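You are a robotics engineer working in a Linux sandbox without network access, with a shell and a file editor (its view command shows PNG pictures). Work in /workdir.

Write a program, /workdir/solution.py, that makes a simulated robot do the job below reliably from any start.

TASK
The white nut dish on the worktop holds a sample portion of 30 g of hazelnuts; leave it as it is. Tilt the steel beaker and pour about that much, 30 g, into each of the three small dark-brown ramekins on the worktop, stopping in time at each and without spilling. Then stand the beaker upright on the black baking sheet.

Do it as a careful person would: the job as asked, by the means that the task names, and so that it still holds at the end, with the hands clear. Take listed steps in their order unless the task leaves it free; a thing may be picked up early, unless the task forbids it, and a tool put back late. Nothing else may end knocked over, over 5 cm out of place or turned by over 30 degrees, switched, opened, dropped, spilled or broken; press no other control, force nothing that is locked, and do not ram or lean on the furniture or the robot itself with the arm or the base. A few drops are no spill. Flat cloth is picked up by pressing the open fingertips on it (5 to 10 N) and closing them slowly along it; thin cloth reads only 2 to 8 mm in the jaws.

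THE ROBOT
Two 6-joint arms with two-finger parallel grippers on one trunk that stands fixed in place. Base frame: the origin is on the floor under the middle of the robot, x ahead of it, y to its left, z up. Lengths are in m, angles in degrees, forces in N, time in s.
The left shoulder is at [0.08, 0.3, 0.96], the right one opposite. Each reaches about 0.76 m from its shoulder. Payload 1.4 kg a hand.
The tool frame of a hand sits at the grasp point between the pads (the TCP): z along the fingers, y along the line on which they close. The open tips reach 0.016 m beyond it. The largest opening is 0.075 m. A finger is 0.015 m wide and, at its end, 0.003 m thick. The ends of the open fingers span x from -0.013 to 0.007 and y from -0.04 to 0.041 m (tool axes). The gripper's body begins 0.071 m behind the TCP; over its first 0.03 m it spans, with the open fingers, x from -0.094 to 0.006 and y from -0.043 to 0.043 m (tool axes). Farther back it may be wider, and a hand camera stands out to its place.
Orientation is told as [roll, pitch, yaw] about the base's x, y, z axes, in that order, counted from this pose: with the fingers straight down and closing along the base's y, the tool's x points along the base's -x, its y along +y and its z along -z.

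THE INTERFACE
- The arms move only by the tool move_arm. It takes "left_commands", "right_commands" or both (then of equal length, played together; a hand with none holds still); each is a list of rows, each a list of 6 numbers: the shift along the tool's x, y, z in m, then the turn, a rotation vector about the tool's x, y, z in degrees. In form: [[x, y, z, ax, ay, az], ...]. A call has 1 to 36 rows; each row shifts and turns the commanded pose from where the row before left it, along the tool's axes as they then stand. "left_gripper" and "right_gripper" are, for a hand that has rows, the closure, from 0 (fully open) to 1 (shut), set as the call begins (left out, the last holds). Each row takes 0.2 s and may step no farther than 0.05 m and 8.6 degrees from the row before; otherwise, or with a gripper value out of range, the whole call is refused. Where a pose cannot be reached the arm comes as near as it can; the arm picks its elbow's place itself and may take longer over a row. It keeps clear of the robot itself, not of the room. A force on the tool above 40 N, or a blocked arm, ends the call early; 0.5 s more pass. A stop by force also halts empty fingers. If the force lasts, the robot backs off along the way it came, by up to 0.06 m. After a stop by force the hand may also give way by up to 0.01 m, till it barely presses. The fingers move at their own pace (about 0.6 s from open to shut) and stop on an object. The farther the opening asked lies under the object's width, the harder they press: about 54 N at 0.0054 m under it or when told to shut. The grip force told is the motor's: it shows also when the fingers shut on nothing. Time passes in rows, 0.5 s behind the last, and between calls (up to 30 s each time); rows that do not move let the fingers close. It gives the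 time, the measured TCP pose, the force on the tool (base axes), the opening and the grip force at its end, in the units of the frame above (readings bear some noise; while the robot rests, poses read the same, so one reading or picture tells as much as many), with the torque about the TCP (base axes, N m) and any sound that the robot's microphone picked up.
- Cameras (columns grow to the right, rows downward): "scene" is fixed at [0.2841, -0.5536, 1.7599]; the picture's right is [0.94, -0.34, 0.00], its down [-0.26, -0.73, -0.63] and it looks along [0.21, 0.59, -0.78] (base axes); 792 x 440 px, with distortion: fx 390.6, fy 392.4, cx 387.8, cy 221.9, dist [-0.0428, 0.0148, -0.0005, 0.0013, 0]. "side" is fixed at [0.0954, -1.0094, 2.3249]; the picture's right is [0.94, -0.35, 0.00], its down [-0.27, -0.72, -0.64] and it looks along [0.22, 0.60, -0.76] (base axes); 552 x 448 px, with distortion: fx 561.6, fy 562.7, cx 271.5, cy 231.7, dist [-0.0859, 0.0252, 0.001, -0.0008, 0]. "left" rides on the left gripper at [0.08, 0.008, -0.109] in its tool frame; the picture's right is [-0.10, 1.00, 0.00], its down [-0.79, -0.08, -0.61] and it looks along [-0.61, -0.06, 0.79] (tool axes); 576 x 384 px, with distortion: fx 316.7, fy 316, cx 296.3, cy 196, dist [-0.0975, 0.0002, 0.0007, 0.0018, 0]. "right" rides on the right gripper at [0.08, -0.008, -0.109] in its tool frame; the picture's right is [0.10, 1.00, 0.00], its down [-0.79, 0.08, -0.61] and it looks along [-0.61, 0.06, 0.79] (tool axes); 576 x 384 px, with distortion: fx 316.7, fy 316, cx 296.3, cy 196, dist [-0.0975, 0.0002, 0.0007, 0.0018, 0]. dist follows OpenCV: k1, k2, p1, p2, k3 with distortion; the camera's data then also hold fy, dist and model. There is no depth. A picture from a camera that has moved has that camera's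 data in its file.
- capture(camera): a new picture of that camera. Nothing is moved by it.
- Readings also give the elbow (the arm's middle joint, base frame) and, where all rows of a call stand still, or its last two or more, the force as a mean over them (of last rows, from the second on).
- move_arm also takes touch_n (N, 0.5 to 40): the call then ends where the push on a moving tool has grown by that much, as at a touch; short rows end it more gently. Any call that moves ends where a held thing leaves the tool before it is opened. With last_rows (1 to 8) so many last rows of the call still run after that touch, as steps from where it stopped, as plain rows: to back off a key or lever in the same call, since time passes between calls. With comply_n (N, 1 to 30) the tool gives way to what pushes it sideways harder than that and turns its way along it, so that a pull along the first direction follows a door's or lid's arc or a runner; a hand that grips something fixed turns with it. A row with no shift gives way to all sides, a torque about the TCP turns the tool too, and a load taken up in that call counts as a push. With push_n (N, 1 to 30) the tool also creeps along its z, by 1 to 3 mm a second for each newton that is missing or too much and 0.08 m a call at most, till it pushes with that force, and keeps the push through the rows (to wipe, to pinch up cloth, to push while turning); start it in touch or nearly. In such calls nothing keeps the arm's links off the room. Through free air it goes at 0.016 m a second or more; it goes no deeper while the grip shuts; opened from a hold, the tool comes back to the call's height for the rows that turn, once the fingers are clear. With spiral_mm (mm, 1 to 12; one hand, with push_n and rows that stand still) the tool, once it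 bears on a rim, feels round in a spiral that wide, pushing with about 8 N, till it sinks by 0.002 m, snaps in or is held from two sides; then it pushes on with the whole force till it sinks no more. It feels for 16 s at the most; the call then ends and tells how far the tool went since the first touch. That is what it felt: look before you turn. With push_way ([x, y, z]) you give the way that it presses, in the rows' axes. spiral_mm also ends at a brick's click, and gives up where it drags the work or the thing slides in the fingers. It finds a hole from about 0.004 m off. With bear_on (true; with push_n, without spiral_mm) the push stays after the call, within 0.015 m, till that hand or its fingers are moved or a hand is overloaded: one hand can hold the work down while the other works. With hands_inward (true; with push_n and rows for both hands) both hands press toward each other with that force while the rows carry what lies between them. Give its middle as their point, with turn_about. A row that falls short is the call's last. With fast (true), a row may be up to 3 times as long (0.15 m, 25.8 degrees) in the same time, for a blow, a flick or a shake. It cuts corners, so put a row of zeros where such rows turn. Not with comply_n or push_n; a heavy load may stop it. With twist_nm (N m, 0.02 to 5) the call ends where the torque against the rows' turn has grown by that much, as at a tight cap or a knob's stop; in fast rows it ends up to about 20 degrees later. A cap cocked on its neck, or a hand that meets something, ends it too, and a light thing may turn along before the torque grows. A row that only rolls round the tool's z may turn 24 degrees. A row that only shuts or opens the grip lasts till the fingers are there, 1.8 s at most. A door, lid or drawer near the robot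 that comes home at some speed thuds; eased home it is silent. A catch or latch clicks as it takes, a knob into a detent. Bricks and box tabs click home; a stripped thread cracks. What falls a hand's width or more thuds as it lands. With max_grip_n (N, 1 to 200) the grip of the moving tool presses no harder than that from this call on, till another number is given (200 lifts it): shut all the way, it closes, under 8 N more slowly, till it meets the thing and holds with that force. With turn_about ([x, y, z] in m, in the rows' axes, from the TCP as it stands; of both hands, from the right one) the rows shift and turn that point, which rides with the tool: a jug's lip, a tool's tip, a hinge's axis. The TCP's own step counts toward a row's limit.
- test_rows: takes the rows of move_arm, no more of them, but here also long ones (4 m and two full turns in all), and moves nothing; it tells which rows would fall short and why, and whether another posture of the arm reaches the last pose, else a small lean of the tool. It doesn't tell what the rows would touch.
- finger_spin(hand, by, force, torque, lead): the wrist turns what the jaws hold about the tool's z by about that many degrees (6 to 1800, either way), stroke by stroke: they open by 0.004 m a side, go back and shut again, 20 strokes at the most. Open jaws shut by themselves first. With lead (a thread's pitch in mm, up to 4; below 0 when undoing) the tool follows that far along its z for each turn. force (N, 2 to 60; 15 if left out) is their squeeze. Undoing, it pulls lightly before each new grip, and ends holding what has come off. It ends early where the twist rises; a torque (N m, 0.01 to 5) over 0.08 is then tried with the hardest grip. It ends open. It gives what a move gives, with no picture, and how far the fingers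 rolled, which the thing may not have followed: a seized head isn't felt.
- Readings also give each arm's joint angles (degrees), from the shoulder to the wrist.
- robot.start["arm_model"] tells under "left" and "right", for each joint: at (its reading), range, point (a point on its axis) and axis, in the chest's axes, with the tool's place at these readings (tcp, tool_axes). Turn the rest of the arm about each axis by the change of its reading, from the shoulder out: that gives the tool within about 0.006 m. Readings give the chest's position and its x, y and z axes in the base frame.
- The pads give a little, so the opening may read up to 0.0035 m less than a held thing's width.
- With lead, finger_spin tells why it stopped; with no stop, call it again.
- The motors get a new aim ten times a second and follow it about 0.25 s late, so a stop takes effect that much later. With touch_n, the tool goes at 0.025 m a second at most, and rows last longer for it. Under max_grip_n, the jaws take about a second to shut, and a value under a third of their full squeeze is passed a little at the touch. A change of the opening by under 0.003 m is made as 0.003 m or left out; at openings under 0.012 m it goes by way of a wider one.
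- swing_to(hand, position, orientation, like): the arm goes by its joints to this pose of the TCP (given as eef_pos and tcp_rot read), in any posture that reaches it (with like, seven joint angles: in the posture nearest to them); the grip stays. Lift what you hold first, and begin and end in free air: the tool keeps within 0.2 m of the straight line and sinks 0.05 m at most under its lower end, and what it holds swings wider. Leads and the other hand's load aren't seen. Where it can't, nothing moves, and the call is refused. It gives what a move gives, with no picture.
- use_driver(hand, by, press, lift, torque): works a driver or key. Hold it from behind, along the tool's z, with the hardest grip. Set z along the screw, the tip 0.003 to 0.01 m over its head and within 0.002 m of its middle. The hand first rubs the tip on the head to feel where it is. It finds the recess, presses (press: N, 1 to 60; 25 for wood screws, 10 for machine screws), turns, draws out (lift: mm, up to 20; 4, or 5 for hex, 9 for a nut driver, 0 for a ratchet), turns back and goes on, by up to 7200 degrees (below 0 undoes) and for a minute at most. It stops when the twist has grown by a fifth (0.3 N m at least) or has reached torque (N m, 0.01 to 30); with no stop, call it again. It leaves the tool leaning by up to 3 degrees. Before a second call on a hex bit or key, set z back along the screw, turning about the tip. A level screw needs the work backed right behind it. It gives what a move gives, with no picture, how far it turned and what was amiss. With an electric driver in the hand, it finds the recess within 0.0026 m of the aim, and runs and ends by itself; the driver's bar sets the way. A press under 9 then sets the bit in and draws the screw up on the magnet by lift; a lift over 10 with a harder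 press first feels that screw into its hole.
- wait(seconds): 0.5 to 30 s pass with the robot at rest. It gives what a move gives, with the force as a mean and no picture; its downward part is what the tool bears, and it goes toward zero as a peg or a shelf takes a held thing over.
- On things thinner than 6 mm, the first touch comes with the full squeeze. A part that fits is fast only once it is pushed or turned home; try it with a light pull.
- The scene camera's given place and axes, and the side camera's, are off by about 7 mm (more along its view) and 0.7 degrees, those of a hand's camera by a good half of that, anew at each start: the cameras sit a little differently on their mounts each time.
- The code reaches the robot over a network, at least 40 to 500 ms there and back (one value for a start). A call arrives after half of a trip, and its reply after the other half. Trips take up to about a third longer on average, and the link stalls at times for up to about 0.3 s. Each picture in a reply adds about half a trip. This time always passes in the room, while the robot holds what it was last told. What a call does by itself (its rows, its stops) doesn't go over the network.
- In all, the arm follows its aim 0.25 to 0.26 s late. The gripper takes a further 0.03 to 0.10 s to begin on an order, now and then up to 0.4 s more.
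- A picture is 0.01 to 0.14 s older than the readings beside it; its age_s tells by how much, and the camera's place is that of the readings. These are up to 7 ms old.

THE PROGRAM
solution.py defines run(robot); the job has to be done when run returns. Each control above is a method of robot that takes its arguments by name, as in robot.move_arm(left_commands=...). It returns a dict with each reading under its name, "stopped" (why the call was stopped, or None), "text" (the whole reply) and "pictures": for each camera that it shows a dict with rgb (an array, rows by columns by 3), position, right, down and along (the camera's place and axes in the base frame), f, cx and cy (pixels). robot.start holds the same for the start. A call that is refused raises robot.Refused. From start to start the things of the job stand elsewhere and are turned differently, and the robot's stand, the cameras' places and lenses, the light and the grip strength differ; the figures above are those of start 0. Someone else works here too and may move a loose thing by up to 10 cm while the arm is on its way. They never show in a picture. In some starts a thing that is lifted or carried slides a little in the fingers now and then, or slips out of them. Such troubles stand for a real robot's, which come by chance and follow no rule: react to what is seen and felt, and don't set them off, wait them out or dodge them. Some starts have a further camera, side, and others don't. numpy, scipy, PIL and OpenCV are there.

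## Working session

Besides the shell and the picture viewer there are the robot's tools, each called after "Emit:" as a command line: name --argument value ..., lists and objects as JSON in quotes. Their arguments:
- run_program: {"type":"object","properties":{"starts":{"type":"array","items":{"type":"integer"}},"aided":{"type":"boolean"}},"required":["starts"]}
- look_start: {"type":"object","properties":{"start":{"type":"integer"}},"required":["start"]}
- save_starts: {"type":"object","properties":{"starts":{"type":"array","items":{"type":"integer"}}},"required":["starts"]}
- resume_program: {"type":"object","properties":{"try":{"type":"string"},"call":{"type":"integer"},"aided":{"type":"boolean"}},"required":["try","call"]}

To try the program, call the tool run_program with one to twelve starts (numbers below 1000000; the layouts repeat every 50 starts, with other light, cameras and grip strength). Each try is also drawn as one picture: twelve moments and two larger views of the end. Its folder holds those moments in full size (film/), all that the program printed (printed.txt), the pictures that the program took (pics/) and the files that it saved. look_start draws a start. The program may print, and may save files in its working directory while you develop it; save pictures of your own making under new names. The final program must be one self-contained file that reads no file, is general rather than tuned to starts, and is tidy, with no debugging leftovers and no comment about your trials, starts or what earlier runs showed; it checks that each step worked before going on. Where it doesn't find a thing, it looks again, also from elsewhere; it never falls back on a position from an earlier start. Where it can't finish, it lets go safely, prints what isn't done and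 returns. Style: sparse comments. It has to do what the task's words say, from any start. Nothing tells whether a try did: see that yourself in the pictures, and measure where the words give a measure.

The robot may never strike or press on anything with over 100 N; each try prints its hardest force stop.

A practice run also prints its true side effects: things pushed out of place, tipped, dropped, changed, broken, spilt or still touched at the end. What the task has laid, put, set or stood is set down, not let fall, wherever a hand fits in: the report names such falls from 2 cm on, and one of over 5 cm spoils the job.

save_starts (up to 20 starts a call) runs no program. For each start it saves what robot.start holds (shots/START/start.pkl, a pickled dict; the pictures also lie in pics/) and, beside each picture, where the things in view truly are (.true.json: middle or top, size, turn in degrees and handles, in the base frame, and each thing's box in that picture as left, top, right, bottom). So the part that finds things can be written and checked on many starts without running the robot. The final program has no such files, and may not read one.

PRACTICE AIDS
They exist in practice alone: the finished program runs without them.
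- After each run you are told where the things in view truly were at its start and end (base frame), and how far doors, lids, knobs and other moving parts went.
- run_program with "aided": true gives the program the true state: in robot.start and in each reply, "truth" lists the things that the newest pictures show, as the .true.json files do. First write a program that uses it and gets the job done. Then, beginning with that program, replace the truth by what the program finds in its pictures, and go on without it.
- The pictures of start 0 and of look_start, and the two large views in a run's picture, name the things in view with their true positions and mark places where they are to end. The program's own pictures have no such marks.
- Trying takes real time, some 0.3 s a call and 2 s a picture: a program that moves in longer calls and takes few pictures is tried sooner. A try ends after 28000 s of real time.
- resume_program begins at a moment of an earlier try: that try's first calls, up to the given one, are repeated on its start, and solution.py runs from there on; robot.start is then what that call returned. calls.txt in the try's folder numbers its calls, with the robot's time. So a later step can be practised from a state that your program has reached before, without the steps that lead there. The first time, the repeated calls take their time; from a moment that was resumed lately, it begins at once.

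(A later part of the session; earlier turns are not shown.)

```bash
cd /workdir; cat src/e_plan.py
```

```text
# Planning.

STANDOFF = 0.065
FIRM_STRETCH, ENOUGH_ROOM = 0.35, 0.006
LIP_ABOVE_RIM, LIP_BEFORE_MIDDLE = 0.030, 0.010
LOOKING_TILT = 76.0


class Grip:
    """Where the beaker's mouth and axis lie in the tool frame.

    A stretch of 0 is the firmest grip; toward 1 the hand is flatter, higher and reaches farther."""

    def __init__(self, stretch):
        self.stretch, self.pitch, self.first_depth = stretch, 20 - 22 * stretch, 0.041 - 0.032 * min(stretch, 1)
        self.opening, self.misfits = 2 * BEAKER_MOUTH, 0
        axes = hand_axes(0, self.pitch)
        self.axis = axes.T @ UP
        self.mouth = axes.T @ [0.01 * min(stretch, 1), 0, self.first_depth]

    @property
    def depth(self):
        return self.mouth @ self.axis

    @property
    def swing(self):
        return np.degrees(np.arcsin(-self.axis[2])) - self.pitch

    def upright(self, mouth, heading):
        """The tool's pose with the beaker upright, as far as the camera stays clear of the worktop."""
        least_swing = (self.depth - self.first_depth) / 0.0019 - 5
        axes = hand_axes(heading, min(self.pitch + max(self.swing, least_swing), 34))
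        return mouth - BEAKER_HEIGHT * UP - axes @ (self.mouth - BEAKER_HEIGHT * self.axis), axes

    def axes_for(self, hand, heading, pitch, tilt):
        g, p = np.radians([self.pitch, pitch])
        roll = np.arccos((np.cos(np.radians(tilt)) - np.sin(g) * np.sin(p)) / (np.cos(g) * np.cos(p)))
        return hand_axes(heading, pitch, -SIDE[hand] * np.degrees(roll))


def standing_posture(hand, grip, mouth, heading, up=0.0, back=0.0):
    position, axes = grip.upright(mouth, heading)
    return inverse(hand, position + up * UP - back * axes[:, 2], axes, STRETCHED if grip.stretch >= 1 else BENT)


def looking_postures(hand, grip, target, pitches, away=0.22):
    """Postures within reach that roll the hand so that its camera looks down at the target, past what it holds."""
    eye, camera = camera_mount(hand)
    sight = eye + away * unit(np.array([-SIDE[hand] * 0.6, -0.22, 1]) @ camera)
    heading, postures = bearing(hand, target), []
    for pitch in pitches:
        axes = grip.axes_for(hand, heading, pitch, LOOKING_TILT) if grip else hand_axes(heading, pitch, -SIDE[hand] * 90)
        postures.append(inverse(hand, target - axes @ sight, axes))
    return [q for q in postures if joint_room(q) > 0], postures[-1]


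def looking_posture(hand, grip, target, pitch=28, away=0.22):
    reached, flattest = looking_postures(hand, grip, target, range(pitch, 2, -2), away)
    return reached[0] if reached else flattest


def pouring_posture(hand, grip, rim, stance, tilt, ahead=0.0):
    slant, pitch = stance
    axes = grip.axes_for(hand, bearing(hand, rim) + SIDE[hand] * slant, pitch, tilt)
    axis = axes @ grip.axis
    lip = rim + LIP_ABOVE_RIM * UP + (ahead - LIP_BEFORE_MIDDLE) * unit(axis * [1, 1, 0])
    return inverse(hand, lip + BEAKER_MOUTH * unit(UP - axis[2] * axis) - axes @ grip.mouth, axes)


def pouring_stance(hand, grip, rim, tilt):
    """The slant and pitch of the hand that leave the joints most room around this tilt, and that room."""
    def room(stance):
        return joint_room([pouring_posture(hand, grip, rim, stance, tilt + more, ahead)
                           for more, ahead in ((-20, -0.012), (8, -0.012), (8, 0.01))])

    best = max(itertools.product(range(-5, 51, 5), (2, 6, 10, 14)),
               key=lambda stance: min(room(stance), 4) - 0.03 * abs(stance[0] - 15) - 0.1 * abs(stance[1] - 10))
    return best, room(best)


def can_fill(hand, rim):
    return pouring_stance(hand, Grip(0), rim, 96)[1] > 0 and bool(looking_postures(hand, Grip(0), rim, [16])[0])


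def approach(hand, grip, mouth, ramekins, sheet=None):
    """The heading on which the camera, which hangs low behind the fingers, has most room; and that room.

    The room is negative where the camera would touch something or the hand would fall short."""
    def room(heading):
        position, axes = grip.upright(mouth, heading)
        way = position - np.outer([0, 0.04, 0.08], axes[:, 2])
        low = way + axes @ [0.084, 0, -0.117] - (0.018 + mouth[2] - BEAKER_HEIGHT) * UP
        beside = distance(low[:, None], ramekins).min(1) - RAMEKIN_RADIUS
        rooms = [np.maximum(0.6 * (beside - 0.02), low[:, 2] - RAMEKIN_HEIGHT)]
        if sheet:
            rooms.append(np.maximum(0.6 * (sheet.gap(low) - 0.02), low[:, 2] - SHEET_HEIGHT))
        short = max(shortfall(hand, point, axes) for point in (way[0] + 0.01 * UP, way[-1]))
        return 2 * min(np.min(rooms), 0) - short if short else min(np.min(rooms), 0.025)

    straight = bearing(hand, mouth)
    best = max(straight + np.arange(-40, 41, 8), key=lambda heading: room(heading) - 1e-4 * abs(heading - straight))
    return best, room(best)


def choose_grip(hand, mouth, ramekins, sheet):
    """The firmest grip that reaches the beaker, its heading and its room."""
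    options = []
    for stretch in np.linspace(0, 1, 21):
        options.append((Grip(stretch), *approach(hand, Grip(stretch), mouth, ramekins, sheet)))
        if options[-1][2] > ENOUGH_ROOM:
            break
    return max(options, key=lambda option: option[2])


def free_room(spots, ramekins, sheet):
    """The room around the foot of a beaker that stands at these places."""
    beside = distance(spots[:, None], ramekins).min(1) - RAMEKIN_RADIUS - 0.004
    return np.minimum(beside, sheet.gap(spots)) - BEAKER_FOOT


def nearer_spot(mouth, heading, ramekins, sheet):
    """A place nearer to the hand that the beaker can be drawn to just above the worktop."""
    def way(aside):
        return mouth - np.outer([0.03, 0.05, 0.075], turn(2, heading + aside)[:, 0])

    return way(max(range(-45, 46, 15), key=lambda a: min(free_room(way(a), ramekins, sheet).min(), 0.03) - 1e-4 * abs(a)))[-1]


def relay_spot(giver, grip, taker, height, ramekins, sheet):
    """A free place between the ramekins and the sheet where one hand can stand the beaker and one can take it."""
    nearest = min(ramekins[:, 0].min(), sheet.middle[0])
    spots = grid(np.arange(nearest, 0.72, 0.015), np.arange(-0.3, 0.2, 0.015), height).reshape(-1, 3)
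    own = free_room(spots, ramekins, sheet)
    reach = np.maximum(distance(spots, arm_base(giver)), distance(spots, arm_base(taker)))
    between = (spots[:, 1] < ramekins[:, 1].min() + 0.02) & (spots[:, 1] > sheet.middle[1] - 0.1)
    worth = np.where(between & (own > 0.015), 0.5 * np.minimum(own, 0.05) - 0.25 * np.maximum(reach - 0.66, 0), -1)
    best, most = None, -0.015
    for k in np.argsort(-worth):
        if worth[k] <= most:
            break
        heading, room = approach(giver, grip, spots[k], ramekins, sheet)
        room = min(worth[k], room, approach(taker, Grip(0.15), spots[k], ramekins, sheet)[1])
        if room > most:
            best, most = (spots[k], heading), room
    return best


def sheet_spot(hand, grip, sheet, height, ramekins):
    """The place nearest the sheet's middle at which the hand can stand the beaker, and its heading."""
    inward = unit(arm_base(hand)[:2] - sheet.middle)
    for nearer in np.arange(0, 0.07, 0.01):
        spot = at_height(sheet.middle + nearer * inward, height)
        heading, room = approach(hand, grip, spot, ramekins)
        if room > 0 and sheet.gap(spot) < -0.05:
            return spot, heading
    return None
```

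```bash
cd /workdir; cat src/f_hand.py
```

```text
# Skills of one hand. Its places are as its own camera and joint readings have them.

STROKE = 0.022
STANDING_SPREAD = np.array([0.007, 0.007, 0.008, 0.02, 0.03])
HELD_SPREAD = np.array([0.005, 0.002, 0.007, 0.09, 0.035])
OPENING_NEAR_MOUTH = 0.0642


class Hand(Arm):
    def __init__(self, robot, hand):
        super().__init__(robot, hand)
        self.grip, self.gripper, self.tips_aside, self.rise = None, None, 0.0, 0.0
        self.empty_views = [Picture(robot.start['pictures'][hand])]
        self.parked, self.aside = False, np.array([SIDE[hand], 0, 0, 0, 0, 0])

    def leave(self):
        if self.parked:
            self.parked = False
            self.go(READY)

    def park(self):
        if self.grip:
            self.go(READY + 30 * self.aside)
        elif not self.parked:
            self.go(READY, PARKED + 15 * self.aside, closure=0.0)
            self.parked = True

    def back_off(self):
        self.follow([self.q] * 3, closure=0.0)
        position, axes, _ = forward(self.hand, self.q)
        self.go(inverse(self.hand, position - 0.08 * axes[:, 2] + 0.03 * UP, axes),
                inverse(self.hand, position - 0.09 * axes[:, 2] + 0.09 * UP, axes), stride=0.03)

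    def recover(self):
        """Gets free after a stop or a slip, and out of the cameras' way."""
        self.take(self.robot.wait(seconds=0.5))
        if self.grip and not self.holds:
            self.grip, self.load, self.adrift = None, 0.0, True
            self.restart()
        if self.adrift and not self.grip:
            self.back_off()
        if self.adrift:
            self.anchor()
        if self.grip:
            position, axes, _ = forward(self.hand, self.q)
            self.go(inverse(self.hand, position + 0.05 * UP, axes))
        self.park()

    def overview(self, along):
        self.leave()
        eye, camera = camera_mount(self.hand)
        target = WORK_AREA + [0, along, 0]
        axes = hand_axes(bearing(self.hand, target), 80)
        self.go(inverse(self.hand, target - axes @ (eye + 0.48 * unit(np.array([0, -0.15, 1]) @ camera)), axes))
        picture = self.picture()
        self.park()
        return picture

    def see_beaker(self, place):
        self.leave()
        mouth = at_height(place, TOP + BEAKER_HEIGHT + self.rise)
        for shift in ([0, 0, 0], [-0.04, 0, 0.03], [0, -0.05 * SIDE[self.hand], 0.03]):
            aim = mouth + shift
            for _ in range(3):
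                self.go(looking_posture(self.hand, None, aim, 16), closure=0.0)
                picture = self.picture()
                rim = find_rim(picture, at_height(aim, mouth[2]), BEAKER_MOUTH - 0.002,
                               lambda rim: body_score(picture, rim.place) > 0.25)
                if rim is None:
                    break
                self.empty_views[1:] = [picture]
                if distance(rim.place, aim) < 0.035:
                    return rim.place
                aim = at_height(rim.place, aim[2])
        raise Trouble('the beaker is not where it was seen')

    def see_standing(self, mouth, between=False):
        """The mouth of the beaker that stands just beyond the open fingers, or between them; or None."""
        picture, (position, axes) = self.picture(), self.pose
        if not between:
            self.gripper = gripper_mask(self.empty_views + [picture])
            self.tips_aside = fingertip_offset(picture, self.gripper, position, axes)
        aside, best, most = self.tips_aside * axes[:, 1], None, 0.63
        for higher in (0, -0.025, 0.025):
            seen, _, score = fit_beaker(picture, mouth + aside + higher * UP, UP, STANDING_SPREAD, self.gripper)
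            if score > most + 0.05:
                best, most = seen - aside, score
            if between or most > 0.8:
                break
        return best

    def grasp(self, mouth, heading, grip):
        """Closes the fingers on the standing beaker and returns where its mouth is."""
        def before(back, up=0.0):
            return standing_posture(self.hand, grip, mouth, heading, up, back)

        self.go(before(0.09, 0.085), before(0.08, 0.03))
        self.go(before(STANDOFF), stride=0.015)
        self.settle()
        mouth = self.see_standing(mouth)
        if mouth is None:
            self.back_off()
            raise Trouble('the beaker is not in front of the fingers')
        while 0 < shortfall(self.hand, *grip.upright(mouth, heading)) < 1 and grip.stretch < 1:
            grip = Grip(min(grip.stretch + 0.05, 1))
        self.go(before(STANDOFF - 0.01))
        self.settle(0.0015)
        self.go(before(0), stride=0.02)
        self.settle(0.006, 1)
        self.rise = mouth[2] - TOP - BEAKER_HEIGHT
        position, axes = self.pose
        self.follow([self.q] * 4, closure=1.0, max_grip_n=20 if grip.stretch > 0.75 else 200)
        if not self.holds:
            self.back_off()
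            raise Trouble('the fingers did not close on the beaker')
        grip.mouth, grip.axis = axes.T @ (mouth - position) * [1, 0, 1], unit(axes.T @ UP * [1, 0, 1])
        self.grip, self.load, grip.opening = grip, 0.27, self.opening
        return mouth

    def lift(self, mouth, heading, height):
        self.go(standing_posture(self.hand, self.grip, mouth, heading, height), stride=0.015)
        self.weigh()
        self.see_held()

    @property
    def holds(self):
        return 0.052 < self.opening < 0.073

    def holds_well(self, slack=1.0):
        """Whether the beaker has slid and swung in the fingers by less than this share of what a pour allows."""
        grip = self.grip
        return (grip.misfits < 2 and 0.02 < grip.depth < 0.041 + 0.032 * slack and self.opening > 0.0637 - 0.004 * slack
                and -14 * slack < grip.swing < 20 * slack)

    def see_held(self):
        """A picture, by which the grip is corrected where the beaker has slid in the fingers."""
        if not self.holds:
            raise Trouble('the beaker has slipped out')
        picture, grip = self.picture(), self.grip
        position, axes = self.pose

        def fit(mouth, spread):
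            mouth, axis, score = fit_beaker(picture, position + axes @ mouth, axes @ grip.axis, spread, self.gripper)
            return axes.T @ (mouth - position), unit(axes.T @ axis * [1, 0, 1]), score

        narrowing = max(min(grip.opening, OPENING_NEAR_MOUTH) - self.opening, 0)
        slid = narrowing * BEAKER_HEIGHT / (BEAKER_MOUTH - BEAKER_FOOT) / 2
        grip.mouth, grip.opening = grip.mouth + slid * grip.axis, min(grip.opening, self.opening)
        mouth, axis, score = fit(grip.mouth, HELD_SPREAD * (1.5 if slid > 0.004 else 1))
        if self.opening > OPENING_NEAR_MOUTH and score < 0.9:
            by_the_rim = fit(0.008 * grip.axis, HELD_SPREAD * [1, 1, 1, 2, 1])
            if by_the_rim[2] > max(score + 0.05, 0.75):
                grip.mouth, grip.axis, _ = mouth, axis, score = by_the_rim
        grip.misfits = 0 if score > 0.6 else grip.misfits + 1
        if score > 0.55:
            grip.mouth, grip.axis = 0.3 * grip.mouth + 0.7 * mouth, unit(0.3 * grip.axis + 0.7 * axis)
        return picture

    def put(self, mouth, heading, hover=0.08):
        """Stands the beaker under this place of its mouth, lets go and returns where the mouth is then seen."""
        def above(height):
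            return standing_posture(self.hand, self.grip, mouth, heading, height)

        self.go(above(hover), stride=min(hover, 0.042))
        self.see_held()
        self.go(above(min(hover, 0.03)), stride=0.02)
        self.weigh(0.5)
        for depth in (0.012, 0.027, 0.042, 0.057):
            self.go(above(-depth), stride=0.008)
            if -self.miss()[2] > 0.009:
                break
        floor = -depth - self.miss()[2]
        self.load = 0.1
        self.go(above(floor - 0.002))
        self.load = 0.0
        self.follow([self.q] * 3, closure=0.0)
        self.grip = None
        position, axes, _ = forward(self.hand, self.q)
        self.go(inverse(self.hand, position - STANDOFF * axes[:, 2], axes), stride=0.02)
        mouth = self.see_standing(mouth + floor * UP)
        self.go(inverse(self.hand, position - 0.08 * axes[:, 2] + 0.1 * UP, axes), stride=0.03)
        if mouth is None:
            raise Trouble('the beaker is not seen standing where it was put')
        return mouth

    def hidden(self, picture):
        """The pixels that the fingers and the held beaker cover."""
        position, axes = self.pose
        height, width = picture.rgb.shape[:2]
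        tips = picture.project(position + np.array([[0.01, -0.05, 0.022], [0.01, 0.05, 0.022]]) @ axes.T)
        shapes = [np.vstack([tips, [(x, y * height) for x in (0, width) for y in (0.85, 1)]])]
        if self.grip:
            left, right = outline(picture.eye, position + axes @ self.grip.mouth, axes @ self.grip.axis)[:2]
            shapes.append(picture.project(np.vstack([left + 0.1 * (left - right), right + 0.1 * (right - left)])))
        mask = np.zeros((height, width), np.uint8)
        for shape in shapes:
            cv2.fillConvexPoly(mask, cv2.convexHull(shape.astype(np.int32)), 1)
        return mask > 0

    def see_sheet(self, place):
        """The sheet near a place, or None."""
        for away in (0.38, 0.44):
            middle = at_height(place, TOP + self.rise)
            self.go(looking_posture(self.hand, self.grip, middle, 28, away))
            picture = self.see_held() if self.grip else self.picture()
            score, sheet = find_sheet(picture, middle, 0.14, self.hidden(picture))
            if score > 0.4:
                if distance(sheet.middle, place) < 0.04 or away > 0.4:
                    return sheet
                place = sheet.middle
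        return None

    def see_ramekin(self, place, arrived=False):
        """The rim of the ramekin near a place, seen whole and from the usual side."""
        for shift in ([0, 0, 0], [-0.04, 0, 0.02], [0, -0.05 * SIDE[self.hand], 0.02], [0.04, 0.04 * SIDE[self.hand], 0]):
            aim = place + shift
            for _ in range(3):
                if not arrived:
                    self.go(looking_posture(self.hand, self.grip, aim))
                self.weigh(0.4)
                rim = find_rim(self.see_held(), aim, RAMEKIN_RADIUS)
                if rim is None:
                    arrived = False
                    break
                if np.linalg.norm(rim.place - aim) < 0.014 and rim.quality > 0.7:
                    return rim
                aim, arrived = rim.place, False
        raise Trouble('a ramekin is not where it was seen')

    def shake(self, rim, stance, tilt):
        """Tips the beaker to this tilt, jogs it once along itself, tips it back and returns to look."""
        def at(back, ahead=-0.012):
            return pouring_posture(self.hand, self.grip, rim + 0.0004 * back * UP, stance, tilt - back, ahead)

        rows = self.way(at(14)) + [at(7), at(2), at(0), at(0, STROKE - 0.012), at(0), at(8), at(14), at(14), at(14), at(20)]
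        self.follow(rows + self.steps(rows[-1], looking_posture(self.hand, self.grip, rim)), fast=True)

    def portion(self, rim):
        """The grams in the ramekin, from more pictures where it is near a portion."""
        guesses = [grams_in(rim)]
        while len(guesses) < 3 and abs(np.mean(guesses) - ENOUGH) < 4 / len(guesses):
            again = find_rim(self.picture(), rim.place, RAMEKIN_RADIUS)
            if again is None or again.quality < 0.7 or np.linalg.norm(again.place - rim.place) > 0.01:
                break
            guesses.append(grams_in(again))
        return np.mean(guesses)
```

```bash
cd /workdir; cat src/f_job.py
```

```text
FIRST_TILT, LAST_TILT = 83.0, 122.0


class Job:
    """Keeps the places of the things as the fixed cameras have them; shift leads to the working hand's places."""

    def __init__(self, robot):
        self.robot = robot
        self.left, self.right = self.hands = Hand(robot, 'left'), Hand(robot, 'right')
        self.ramekins = self.beaker = self.sheet = None
        self.shift, self.confirmed = np.zeros(2), False
        self.grams, self.too_far, self.on_sheet = np.zeros(3), set(), False
        self.tilt, self.pourer, self.pouring_grip = FIRST_TILT, None, None

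    @property
    def holder(self):
        return next((hand for hand in self.hands if hand.grip), None)

    @property
    def unfilled(self):
        return [k for k in range(3) if self.grams[k] < ENOUGH]

    @property
    def obstacles(self):
        return self.ramekins + self.shift, Sheet(self.sheet.middle + self.shift, self.sheet.yaw)

    def look_around(self):
        pictures = [Picture(self.robot.capture(camera=name)['pictures'][name])
                    for name in ('scene', 'side') if name in self.robot.start['pictures']]
        views = [(self.left, 0.15), (self.right, -0.2), (self.left, 0.0), (self.right, -0.05)]
        while True:
            ramekins, beaker, sheet = survey(pictures)
            self.sheet = sheet or self.sheet
            if beaker is not None and not self.holder:
                self.beaker = beaker
            if self.ramekins is None and len(ramekins) >= 3:
                self.ramekins = np.array(ramekins[:3])
            elif self.ramekins is not None and ramekins:
                moves = np.minimum(distance(self.ramekins[:, None], np.array(ramekins)), 0.125)
                for old, new in zip(*linear_sum_assignment(moves)):
                    if moves[old, new] < 0.125:
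                        self.ramekins[old] = ramekins[new]
            if self.ramekins is not None and self.beaker is not None and self.sheet:
                return
            if not views:
                raise Hopeless('the beaker, the three ramekins and the sheet were not all found')
            hand, along = views.pop(0)
            pictures.append(hand.overview(along))

    def sighted(self, seen, known):
        if distance(seen, known + self.shift) > (0.09 if self.confirmed else 0.04):
            raise Trouble('something has been moved')
        self.shift, self.confirmed = seen[:2] - known, False

    def rim_of(self, hand, k):
        return at_height(self.ramekins[k] + self.shift, TOP + RAMEKIN_HEIGHT + hand.rise)

    def reaches(self, hand, k):
        return hand is self.left or (k not in self.too_far and can_fill(hand.hand, self.rim_of(hand, k)))

    @property
    def wanted(self):
        return self.right if all(self.reaches(self.right, k) for k in self.unfilled) else self.left

    def put(self, hand, spot, heading, **options):
        self.beaker = spot[:2] - self.shift
        mouth = hand.put(spot, heading, **options)
        self.beaker = mouth[:2] - self.shift
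        return mouth

    def take(self):
        """Picks the beaker up with the hand that needs it, or with the other where only that one gets at it.

        A beaker that is too far off for a firm grip is drawn nearer instead."""
        def awkwardness(hand):
            grip, _, room = choose_grip(hand.hand, at_height(self.beaker + self.shift, TOP + BEAKER_HEIGHT), *self.obstacles)
            return max(grip.stretch, 0.3) + 60 * max(ENOUGH_ROOM - room, 0) - 0.07 * (hand is self.wanted)

        hand = min(self.hands, key=awkwardness)
        for other in self.hands:
            if other is not hand:
                other.park()
        mouth = hand.see_beaker(self.beaker + self.shift)
        self.sighted(mouth, self.beaker)
        grip, heading, _ = choose_grip(hand.hand, mouth, *self.obstacles)
        mouth = hand.grasp(mouth, heading, grip)
        if hand.grip.stretch > FIRM_STRETCH:
            hand.lift(mouth, heading, 0.02)
            self.put(hand, nearer_spot(mouth, heading, *self.obstacles), heading, hover=0.02)
            return
        hand.lift(mouth, heading, 0.08)
        if not hand.holds_well():
            self.put(hand, mouth, heading, hover=0.03)

    def hand_over(self, hand, taker):
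        height = TOP + BEAKER_HEIGHT + hand.rise
        place = relay_spot(hand.hand, hand.grip, taker.hand, height, *self.obstacles)
        if place is None:
            spot = at_height(self.beaker + self.shift, height)
            place = spot, approach(hand.hand, hand.grip, spot, *self.obstacles)[0]
        self.put(hand, *place)

    def fill(self, hand, k):
        """Shakes nuts in, a few at a time, till there is a portion or the grip needs renewing."""
        rim = hand.see_ramekin(self.rim_of(hand, k))
        self.sighted(rim.place, self.ramekins[k])
        if hand is self.right and not can_fill(hand.hand, rim.place):
            self.too_far.add(k)
            return
        self.grams[k] = max(self.grams[k] - 1, hand.portion(rim))
        self.tilt = max(self.tilt - (1 if hand.grip is self.pouring_grip else 5 if hand is self.pourer else 8), FIRST_TILT)
        self.pourer, self.pouring_grip, chosen_at = hand, hand.grip, -np.inf
        while self.grams[k] < ENOUGH and hand.holds_well():
            if self.tilt > chosen_at + 10:
                (stance, room), chosen_at = pouring_stance(hand.hand, hand.grip, rim.place, self.tilt), self.tilt
            if self.tilt > LAST_TILT or room < -6:
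                raise Hopeless('no more nuts come out of the beaker')
            hand.shake(rim.place, stance, self.tilt)
            rim = hand.see_ramekin(rim.place, arrived=True)
            self.sighted(rim.place, self.ramekins[k])
            before = self.grams[k]
            self.grams[k] = max(before - 1, hand.portion(rim))
            if self.grams[k] - before < 2:
                self.tilt += 2 if before < 8 else 1.5 if before < 16 else 1

    def finish(self, hand):
        sheet = hand.see_sheet(self.sheet.middle + self.shift)
        if sheet is None:
            raise Trouble('the baking sheet is not where it was seen')
        self.sheet = Sheet(sheet.middle - self.shift, sheet.yaw)
        place = sheet_spot(hand.hand, hand.grip, sheet, TOP + BEAKER_HEIGHT + hand.rise, self.obstacles[0])
        if place is None:
            raise Trouble('the baking sheet is out of reach')
        mouth = self.put(hand, *place)
        self.on_sheet = (hand.see_sheet(sheet.middle) or sheet).gap(mouth) < -BEAKER_FOOT
        hand.park()

    def step(self):
        hand = self.holder
        if hand is None:
            return self.take()
        near = [k for k in self.unfilled if self.reaches(hand, k)]
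        if near and (hand.holds_well(0.6) or hand.holds_well() and hand.grip is not self.pouring_grip):
            self.fill(hand, max(near, key=lambda k: (self.grams[k], distance(self.ramekins[k], arm_base(hand.hand)))))
        elif not self.unfilled and hand is self.right:
            self.finish(hand)
        else:
            self.hand_over(hand, self.wanted)

    def recover(self):
        for hand in self.hands:
            if not hand.parked:
                hand.recover()
        self.look_around()
        self.confirmed = True

    def do(self):
        for hand in self.hands:
            hand.go(PARKED + 15 * hand.aside)
            hand.parked = True
        self.look_around()
        action, progress, idle = self.step, 0.0, 0
        while not self.on_sheet:
            try:
                action()
                action = self.step
            except Trouble as trouble:
                print(f'Looking again: {trouble}.')
                action = self.recover
            progress, idle = (self.grams.sum(), 0) if self.grams.sum() > progress + 4 else (progress, idle + 1)
            if idle > 30:
                raise Hopeless('the job makes no headway')

    def give_up(self):
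        """Stands the beaker on the sheet, or else anywhere free, and takes the hands away."""
        for action in (lambda hand: hand.parked or hand.recover(),
                       lambda hand: hand.grip and hand is self.right and self.finish(hand),
                       lambda hand: hand.grip and self.hand_over(hand, hand), Hand.park):
            for hand in self.hands:
                try:
                    action(hand)
                except (Trouble, self.robot.Refused) as trouble:
                    print(f'While letting go: {trouble}.')


def run(robot):
    job = Job(robot)
    try:
        job.do()
    except (Trouble, Hopeless, robot.Refused) as trouble:
        print(f'Giving up: {trouble}.')
        job.give_up()
    print('Estimated portions:', ', '.join(f'{grams:.0f} g' for grams in job.grams))
    if job.unfilled:
        print(f'Not done: {len(job.unfilled)} of the ramekins lack their portion.')
    if not job.on_sheet:
        print('Not done: the beaker is not known to stand on the baking sheet.')
```

```bash
cd /workdir; cat src/c_pic.py src/d_disc.py src/d_far.py src/d_side.py src/d_heap.py; head -c 600 src/f_zz_weights.py; tail -c 300 src/f_zz_weights.py
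```

```text
# Seeing.

class Picture:
    def __init__(self, data):
        self.rgb = np.asarray(data['rgb'], np.float32)
        self.eye = np.array(data['position'], float)
        self.axes = np.array([data['right'], data['down'], data['along']], float)
        self.focal = np.array([data['f'], data.get('fy', data['f'])])
        self.middle = np.array([data['cx'], data['cy']])
        self.dist = data.get('dist', [0] * 5)

    def project(self, points):
        seen = (np.asarray(points) - self.eye) @ self.axes.T
        depth = np.maximum(seen[..., 2], 1e-3)
        x, y = seen[..., 0] / depth, seen[..., 1] / depth
        k1, k2, p1, p2, k3 = self.dist
        r2 = x * x + y * y
        gain = 1 + r2 * (k1 + r2 * (k2 + r2 * k3))
        bent = np.stack([x * gain + 2 * p1 * x * y + p2 * (r2 + 2 * x * x),
                         y * gain + p1 * (r2 + 2 * y * y) + 2 * p2 * x * y], -1)
        return np.where(r2[..., None] < 2.2, bent * self.focal + self.middle, -1e3)

    def sample(self, points, image=None):
        """Colours at a 2-D array of points; NaN outside the picture."""
        pixels = self.project(points).astype(np.float32)
        return cv2.remap(self.rgb if image is None else image, pixels, None, cv2.INTER_LINEAR,
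                         borderValue=(np.nan,) * 3)


def grid(xs, ys, z):
    x, y = np.meshgrid(xs, ys, indexing='ij')
    return np.stack([x, y, np.full_like(x, z)], -1)


def worktop_colour(picture, place, span=0.15):
    offsets = np.linspace(-span, span, 60)
    colours = picture.sample(grid(place[0] + offsets, place[1] + offsets, TOP)).reshape(-1, 3)
    colours = colours[np.isfinite(colours[:, 0])]
    if len(colours) < 50:
        return np.median(picture.rgb, (0, 1))
    return np.median(colours[colours[:, 1] > 0.5 * np.percentile(colours[:, 1], 80)], 0)


def tones(picture, place):
    """An image of three layers: dark-or-brown (0 to 1), and darkness and redness against the worktop."""
    ratio = np.log((picture.rgb / worktop_colour(picture, place) + 0.05) / 1.05).astype(np.float32)
    dark, red = -ratio.mean(-1), cv2.GaussianBlur(ratio[..., 0] - ratio[..., 1:].mean(-1), (0, 0), 0.7)
    return np.dstack([np.tanh(np.maximum(dark - 0.15, 0) + np.maximum(red, 0) / 0.4), dark, red])


def disc_scores(layer, radius):
    """For each cell, how fully the layer falls off at this radius (in cells) around it."""
    pad = int(radius) + 6
    padded = np.pad(layer, pad, constant_values=np.nan)

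    def ring(distance, angle):
        i, j = pad + int(round(distance * np.cos(angle))), pad + int(round(distance * np.sin(angle)))
        return padded[i:i + layer.shape[0], j:j + layer.shape[1]]

    return np.mean([np.nan_to_num(ring(radius - 1.7, a) - np.minimum(ring(radius + 1, a), ring(radius + 2, a)))
                    for a in np.arange(36) * np.pi / 18], 0)


class Rim:
    """A level rim as one picture shows it: an ellipse in the plane where it was sought."""
    ANGLES = np.arange(72) * np.pi / 36
    WAYS = np.stack([np.cos(ANGLES), np.sin(ANGLES), 0 * ANGLES], 1)
    TERMS = np.stack([ANGLES * 0 + 1, np.cos(ANGLES), np.sin(ANGLES), np.cos(2 * ANGLES), np.sin(2 * ANGLES)], 1)

    def __init__(self, picture, layers, middle, size, radius):
        self.picture, self.middle = picture, np.array(middle, float)
        self.shape = np.array([size, 0, 0, 0, 0])
        for spread in (0.07, 0.015):
            self.fit(layers, spread * size)
        ray = self.middle - picture.eye
        heading = 2 * np.arctan2(ray[1], ray[0])
        across = self.shape[0] - self.shape[3] * np.cos(heading) - self.shape[4] * np.sin(heading)
        self.place = picture.eye + ray * radius / across

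    def fit(self, layers, spread):
        radii = self.shape[0] * np.arange(0.6, 1.4, 0.005)
        seen = self.picture.sample(self.middle + radii[:, None] * self.WAYS[:, None], layers)
        fall = np.nan_to_num(np.roll(seen, 4, 1) - np.roll(seen, -4, 1))
        edge = np.clip(fall[..., 0] / 0.4, 0, 1) + 0.5 * np.clip(fall[..., 1] / 0.6 - 0.2, 0, 1)
        edge[:, :4] = edge[:, -4:] = 0

        def cells(shapes):
            return np.clip(np.rint((shapes @ self.TERMS.T - radii[0]) / (radii[1] - radii[0])), 6, 153).astype(int)

        dice, rows = np.random.default_rng(0), np.arange(72)
        for narrowing in (1, 0.5, 0.25):
            shapes = self.shape + dice.normal(size=(6000, 5)) * spread * narrowing * [1, 1, 1, 0.5, 0.5]
            soft = cv2.GaussianBlur(edge, (0, 1), 1 + 3 * narrowing)
            self.shape = shapes[soft[rows, cells(shapes)].sum(1).argmax()]
        window = cells(self.shape)[:, None] + np.arange(-6, 7)
        weights = edge[rows[:, None], window] ** 2 + 1e-6
        found, clear = (weights * radii[window]).sum(1) / weights.sum(1), np.minimum(weights.max(1), 1)
        self.shape = least_squares(lambda s: np.r_[(self.TERMS @ s - found) * clear, 0.3 * s[3:]], self.shape,
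                                   loss='cauchy', f_scale=0.0005, x_scale=0.001).x
        self.quality = np.mean((clear > 0.25) & (np.abs(self.TERMS @ self.shape - found) < 0.0012))
        self.middle[:2] += self.shape[1:3]
        self.shape[1:3] = 0


def find_rim(picture, place, radius, plausible=lambda rim: True, span=0.13):
    """The dark round opening near a place, for a camera whose own place is only roughly known."""
    layers = tones(picture, place)
    offsets = np.arange(-span, span, 0.002)
    cells = grid(place[0] + offsets, place[1] + offsets, place[2])
    layer = picture.sample(cells, layers)[..., 0]
    sizes = radius * np.arange(0.82, 1.27, 0.05)
    scores = np.array([disc_scores(layer, size / 0.002) for size in sizes]) - 2 * distance(cells, place)
    for _ in range(4):
        k, i, j = np.unravel_index(scores.argmax(), scores.shape)
        rim = Rim(picture, layers, cells[i, j], sizes[k], radius)
        if rim.quality > 0.55 and abs(rim.place[2] - place[2]) < 0.06 and plausible(rim):
            return rim
        scores[:, distance(cells, cells[i, j]) < 0.02] = -1
    return None


class Sheet:
    def __init__(self, middle, yaw):
        self.middle, self.yaw = np.array(middle[:2], float), yaw

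    def gap(self, points):
        """How far points lie outside the sheet's outline; negative inside."""
        over = np.abs((np.asarray(points)[..., :2] - self.middle) @ turn(2, self.yaw)[:2, :2]) - np.array(SHEET_SIZE) / 2
        return np.linalg.norm(np.maximum(over, 0), axis=-1) + np.minimum(over.max(-1), 0)


def find_sheet(picture, place, span, hidden=None):
    """The black rectangle that fits best within a span of the place: its score (up to 1), and the sheet."""
    _, dark, red = np.moveaxis(tones(picture, place), -1, 0)
    black = np.clip((dark - 0.6) / 0.6, 0, 1) * np.clip(2 - np.abs(red) / 0.2, 0, 1)
    if hidden is not None:
        black[hidden] = np.nan
    offsets = np.arange(-span - 0.18, span + 0.18, 0.005)
    cells = grid(place[0] + offsets, place[1] + offsets, place[2] + SHEET_HEIGHT / 2)
    layer = np.nan_to_num(picture.sample(cells, black) - 0.5)
    away = np.linalg.norm(cells[..., :2] - place[:2], axis=-1)
    around, yaws, scores = grid(*[np.arange(-36, 37) * 0.005] * 2, 0), np.arange(0, 180, 5), []
    for yaw in yaws:
        gap = Sheet((0, 0), yaw).gap(around)
        inside, outside = gap < -0.003, (gap > 0.003) & (gap < 0.03)
        scores.append(cv2.filter2D(layer, -1, inside / inside.sum() - outside / outside.sum()))
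    scores = np.where(away < span, scores, -1)
    k, i, j = np.unravel_index((scores - 0.04 * away / span).argmax(), scores.shape)
    return scores[k, i, j], Sheet(cells[i, j], yaws[k])


def body_score(picture, mouth):
    """From -1 to 1: whether a smooth body with two straight sides stands under this mouth."""
    ray = unit(mouth - picture.eye)
    depths, shares = np.linspace(0.025, 0.115, 31)[:, None, None], np.linspace(-1.5, 1.5, 46)[:, None]
    across = unit(np.cross(ray, UP)) * shares * beaker_radius(depths)
    shade = np.log(picture.sample(mouth - depths * UP + across).mean(-1) + 12)
    shade = shade[np.isfinite(shade).all(1)]
    if len(shade) < 16:
        return 0.5
    sides = np.abs(np.median(shade[:, 2:] - shade[:, :-2], 0))
    bands = np.abs((shade[14:, 15:31] - shade[12:-2, 15:31]).mean(1)).max()
    return np.tanh(np.sqrt(sides[3:11].max() * sides[-11:-3].max()) / 0.08) - np.tanh(bands / 0.25)


def round_things(picture):
    """Lists of (score, place) for what may be a ramekin and for what may be the beaker's mouth."""
    layers = tones(picture, WORK_AREA)
    xs, ys = WORK_AREA[0] + np.arange(-0.3, 0.33, 0.003), WORK_AREA[1] + np.arange(-0.55, 0.5, 0.003)
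    found = []
    for height, radii, darkness, redness in ((RAMEKIN_HEIGHT, (0.041, 0.044, 0.047), (1.3, 2.3), (0.27, 0.65)),
                                             (BEAKER_HEIGHT, (0.031, 0.034), (1.5, 3.0), (0.0, 0.8))):
        cells = grid(xs, ys, TOP + height)
        seen = picture.sample(cells, layers)
        _, dark, red = np.moveaxis(cv2.blur(np.nan_to_num(seen), (13, 13)), -1, 0)
        scores = np.max([disc_scores(seen[..., 0], radius / 0.003) for radius in radii], 0)
        scores -= 0.3 * np.abs(dark - np.clip(dark, *darkness)) + 1.2 * np.abs(red - np.clip(red, *redness))
        found.append([])
        for _ in range(6):
            best = np.unravel_index(scores.argmax(), scores.shape)
            found[-1].append((scores[best], cells[best]))
            scores[np.linalg.norm(cells - cells[best], axis=-1) < 0.07] = -1
    return found[0], [(score + 0.3 * (body_score(picture, place) - 0.5), place) for score, place in found[1]]


def merge(candidates, least, most):
    """The best-supported places among (score, place, weight) from several cameras."""
    left, found = sorted(candidates, key=lambda c: -c[0]), []
    while left:
        near = [c for c in left if distance(c[1], left[0][1]) < 0.065]
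        left = [c for c in left if distance(c[1], near[0][1]) >= 0.065]
        score = near[0][0] + sum(max(c[0] - 0.35, 0) for c in near[1:])
        if score > least:
            found.append((score, np.average([c[1][:2] for c in near], 0, [c[2] * max(c[0], 0.1) ** 4 for c in near])))
    return [place for _, place in sorted(found, key=lambda f: -f[0])[:most]]


def survey(pictures):
    """Where these pictures show the ramekins, the beaker and the sheet; None for what they do not show."""
    bowls, mouths, sheets = [], [], []
    for picture in pictures:
        weight = np.linalg.norm(picture.eye - WORK_AREA) ** -2
        ramekins, beakers = round_things(picture)
        score, mouth = max(beakers, key=lambda c: c[0])
        if score > 0.78:
            way = unit(mouth - picture.eye)
            ramekins = [c for c in ramekins if np.linalg.norm(np.cross(c[1] - mouth, way)) > 0.025]
        bowls += [(*c, weight) for c in ramekins]
        mouths += [(*c, weight) for c in beakers]
        sheets.append(find_sheet(picture, WORK_AREA, 0.55))
    ramekins = merge(bowls, 0.48, 5)
    beakers = [b for b in merge(mouths, 0.66, 3) if all(distance(b, r) > 0.06 for r in ramekins[:3])]
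    score, sheet = max(sheets, key=lambda s: s[0])
    return ramekins, beakers[0] if beakers else None, sheet if score > 0.64 else None


def outline(eye, mouth, axis):
    """Points on the beaker's two sides and on the near parts of its lip and foot, for any number of poses."""
    mouth, axis = mouth[..., None, :], axis[..., None, :]
    depths, bends = np.linspace(0.004, 0.11, 36)[:, None], np.linspace(-1.1, 1.1, 27)[:, None]
    ray = eye - mouth - ((eye - mouth) * axis).sum(-1, keepdims=True) * axis
    toward, across, radii = unit(ray), np.cross(axis, unit(ray)), beaker_radius(depths)
    sine = np.minimum(radii / np.linalg.norm(ray, axis=-1, keepdims=True), 1)
    line, half = mouth - depths * axis + radii * sine * toward, radii * np.sqrt(1 - sine ** 2) * across
    arc = np.cos(bends) * toward + np.sin(bends) * across
    return line - half, line + half, mouth + BEAKER_MOUTH * arc, mouth - BEAKER_HEIGHT * axis + BEAKER_FOOT * arc


def fit_beaker(picture, mouth, axis, spread, gripper):
    """The mouth and axis that best explain the beaker's outline, and a score up to 1.

    The spread is how far they may be from those given: three shifts (toward the camera, across, along the axis)
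    and two leans (toward, across)."""
    shade = cv2.GaussianBlur(np.log(picture.rgb + 12), (0, 0), 0.9)
    sides = np.tanh(np.abs(cv2.Sobel(shade, cv2.CV_32F, 1, 0)).mean(-1) / 0.25)
    rise = cv2.Sobel(cv2.blur(np.log(picture.rgb.mean(-1) + 20), (5, 1)), cv2.CV_32F, 0, 1)
    ends = np.tanh(np.abs(cv2.GaussianBlur(rise, (0, 0), 1) - cv2.GaussianBlur(rise, (0, 0), 4)) / 0.2)
    ends[cv2.dilate(gripper.astype(np.uint8), np.ones((7, 15), np.uint8)) > 0] = 0.3
    across = unit(np.cross(axis, picture.eye - mouth))
    frame = np.array([np.cross(across, axis), across, axis])

    def poses(guesses):
        axes = unit(axis + guesses[..., 3:] @ frame[:2])
        return mouth + guesses[..., :3] @ frame + 0.04 * (axes - axis), axes

    dice, best = np.random.default_rng(0), np.zeros((1, 5))
    for narrowing, blur in ((1, 2.5), (0.4, 1.5), (0.2, 1), (0.1, 0.6), (0.04, 0.6)):
        guesses = (best + dice.normal(size=(6000 // len(best), len(best), 5)) * spread * narrowing).reshape(-1, 5)
        parts = np.stack([np.nan_to_num(picture.sample(points, cv2.GaussianBlur(edges, (0, 0), blur)), nan=0.3).mean(1)
                          for points, edges in zip(outline(picture.eye, *poses(guesses)), (sides, sides, ends, ends))], 1)
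        order = np.argsort(0.02 * ((guesses / spread) ** 2).sum(1) - parts @ [1, 1, 0.8, 0.6])
        best = guesses[order[:40]]
    mouth, axis = poses(best[0])
    left, right = outline(picture.eye, mouth, axis)[:2]
    bands = picture.sample(np.linspace(left, right, 9)[2:-2, 3:], ends)
    return mouth, axis, parts[order[0], :3].mean() - np.nan_to_num(bands - 0.15).mean()


def gripper_mask(pictures):
    """The pixels that are dark in all these pictures of a hand camera."""
    return np.max([p.rgb.mean(-1) / np.percentile(p.rgb, 70) for p in pictures], 0) < 0.42


def fingertip_offset(picture, gripper, position, axes):
    """How far along the tool's y the picture shows the open fingertips from where they should be."""
    shifts, ups = np.arange(-0.012, 0.012, 0.00025), np.arange(-0.02, 0.02, 0.0005)
    tips = []
    for side in (-1, 1):
        x, y = np.meshgrid(ups, side * 0.039 + shifts, indexing='ij')
        dark = picture.sample(position + np.stack([x, y, 0 * x + 0.016], -1) @ axes.T, gripper.astype(np.float32)) > 0.5
        rows = np.flatnonzero(dark.any(1))
        if len(rows) < 10 or rows[-1] == len(ups) - 1:
            return 0.0
        tips.append(shifts[np.nonzero(dark[rows[-1] - 5:rows[-1] + 1])[1]].mean())
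    return np.mean(tips) if abs(tips[0] - tips[1]) < 0.011 else 0.0


def bowl_view(rim):
    """The ramekin as seen straight on, in units of the worktop's colour."""
    ray = unit(rim.place - rim.picture.eye)
    right = unit(np.cross(ray, UP))
    u, v = np.meshgrid(np.linspace(-1, 1, 177), np.linspace(-1, 1, 177))
    angles = np.arctan2(-v, u) + np.arctan2(right[1], right[0])
    radii = np.hypot(u, v) * (rim.shape[0] + rim.shape[3] * np.cos(2 * angles) + rim.shape[4] * np.sin(2 * angles))
    points = rim.middle + radii[..., None] * np.stack([np.cos(angles), np.sin(angles), 0 * u], -1)
    return rim.picture.sample(points) / worktop_colour(rim.picture, rim.place)


def grams_in(rim):
    """The grams of nuts in a ramekin, as a small convolutional network counts them."""
    def cells(count):
        return np.meshgrid(*[(np.arange(count) + 0.5) * 2 / count - 1] * 2)

    view = cv2.resize(np.nan_to_num(bowl_view(rim), nan=0.1).astype(np.float32), (64, 64), interpolation=cv2.INTER_AREA)
    x = np.log((view + 0.03) / 0.15) @ [[0.4, 1, 0], [0.4, -1, 0.7], [0.2, 0, -0.7]] * (np.hypot(*cells(64)) < 0.94)[..., None]
    elevation = np.degrees(np.arcsin(unit(rim.picture.eye - rim.place)[2]))
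    weights = np.frombuffer(base64.b85decode(''.join(NET_WEIGHTS.split())), np.int8) / 127
    for number, (size, stride, gap, outputs, scale) in enumerate(NET_LAYERS):
        if number == 3:
            x = np.dstack([x, *cells(16), np.full((16, 16), elevation / 10 - 5)])
        reach = gap * (size - 1) + 1
        x = np.pad(x, [((reach - stride) // 2,) * 2] * 2 + [(0, 0)])
        patches = np.lib.stride_tricks.sliding_window_view(x, (reach, reach), (0, 1))[::stride, ::stride, :, ::gap, ::gap]
        kernel, bias, weights = np.split(weights, [patches[0, 0].size * outputs, (patches[0, 0].size + 1) * outputs])
        y = scale * (patches.reshape(*patches.shape[:2], -1) @ kernel.reshape(-1, outputs) + bias)
        x = np.maximum(y, 0.1 * y)
    return max(float(y.sum()), 0.0)


# The nut counter: kernel size, stride, dilation, outputs and weight scale of each layer, then the weights as bytes.

NET_LAYERS = (
    (4, 2, 1, 16, 0.6386),
    (3, 1, 1, 16, 0.3767),
    (4, 2, 1, 24, 0.6457),
    (3, 1, 1, 24, 0.5075),
    (3, 1, 2, 24, 1.012),
    (3, 1, 3, 16, 0.3813),
    (1, 1, 1, 1, 0.03121),
)
NET_WEIGHTS = """
8T?8S?D%6B0sZ{if$q}ke?A`9>G`i5G!)t6y~#e_2?NB=B_`SeAmQ)~rUTdq^xU%@<Q@bT%Jdx65%{eCMfCzi!ORT_1Pah9@%Q%sa}N~qH2I}SFYfm!5b;L|
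+-|qYMl7%j2?Ns<Jt8`R-|7|Y_y}M2_|N_8KOmr6$iCa$*y%U*?+XkgD%a&iC<WjJvLCkfS0xO8T0Rd7?|<v~1?u4FQvBosJ>qYp#5Wrx2}*zJmiOna@DmOZ
zQHH!O0x<G=n3rs2om%NCJ7hu4F&WW8UF<F_y+v``vL(B
3=#eh{}2TU2mbN`8TkAP1org&?D5|Z1P}ZM91H{I2@B)l!W|3W2lw>^<M!tP2?`YY<^A#s2>uoaD+BTc6!jSV4+akk5B=`_6$JzF^cmtO(i#Ke`ugPa*Y)KA
_yp+)_W1Gz0rC6!Bl!Oi0T&|l|N0E=2nquFH2nPN1MU^+Q4jR~3kdo7@CF6-0P^$i9v$lY5Ci@I9uD~u5C9<v2MiSh2>%!U83q9X5uX|pwyA+W{{ZnD`Q{(<
AtL(j0v{q$;Y8to;c{~BFa
"""
```

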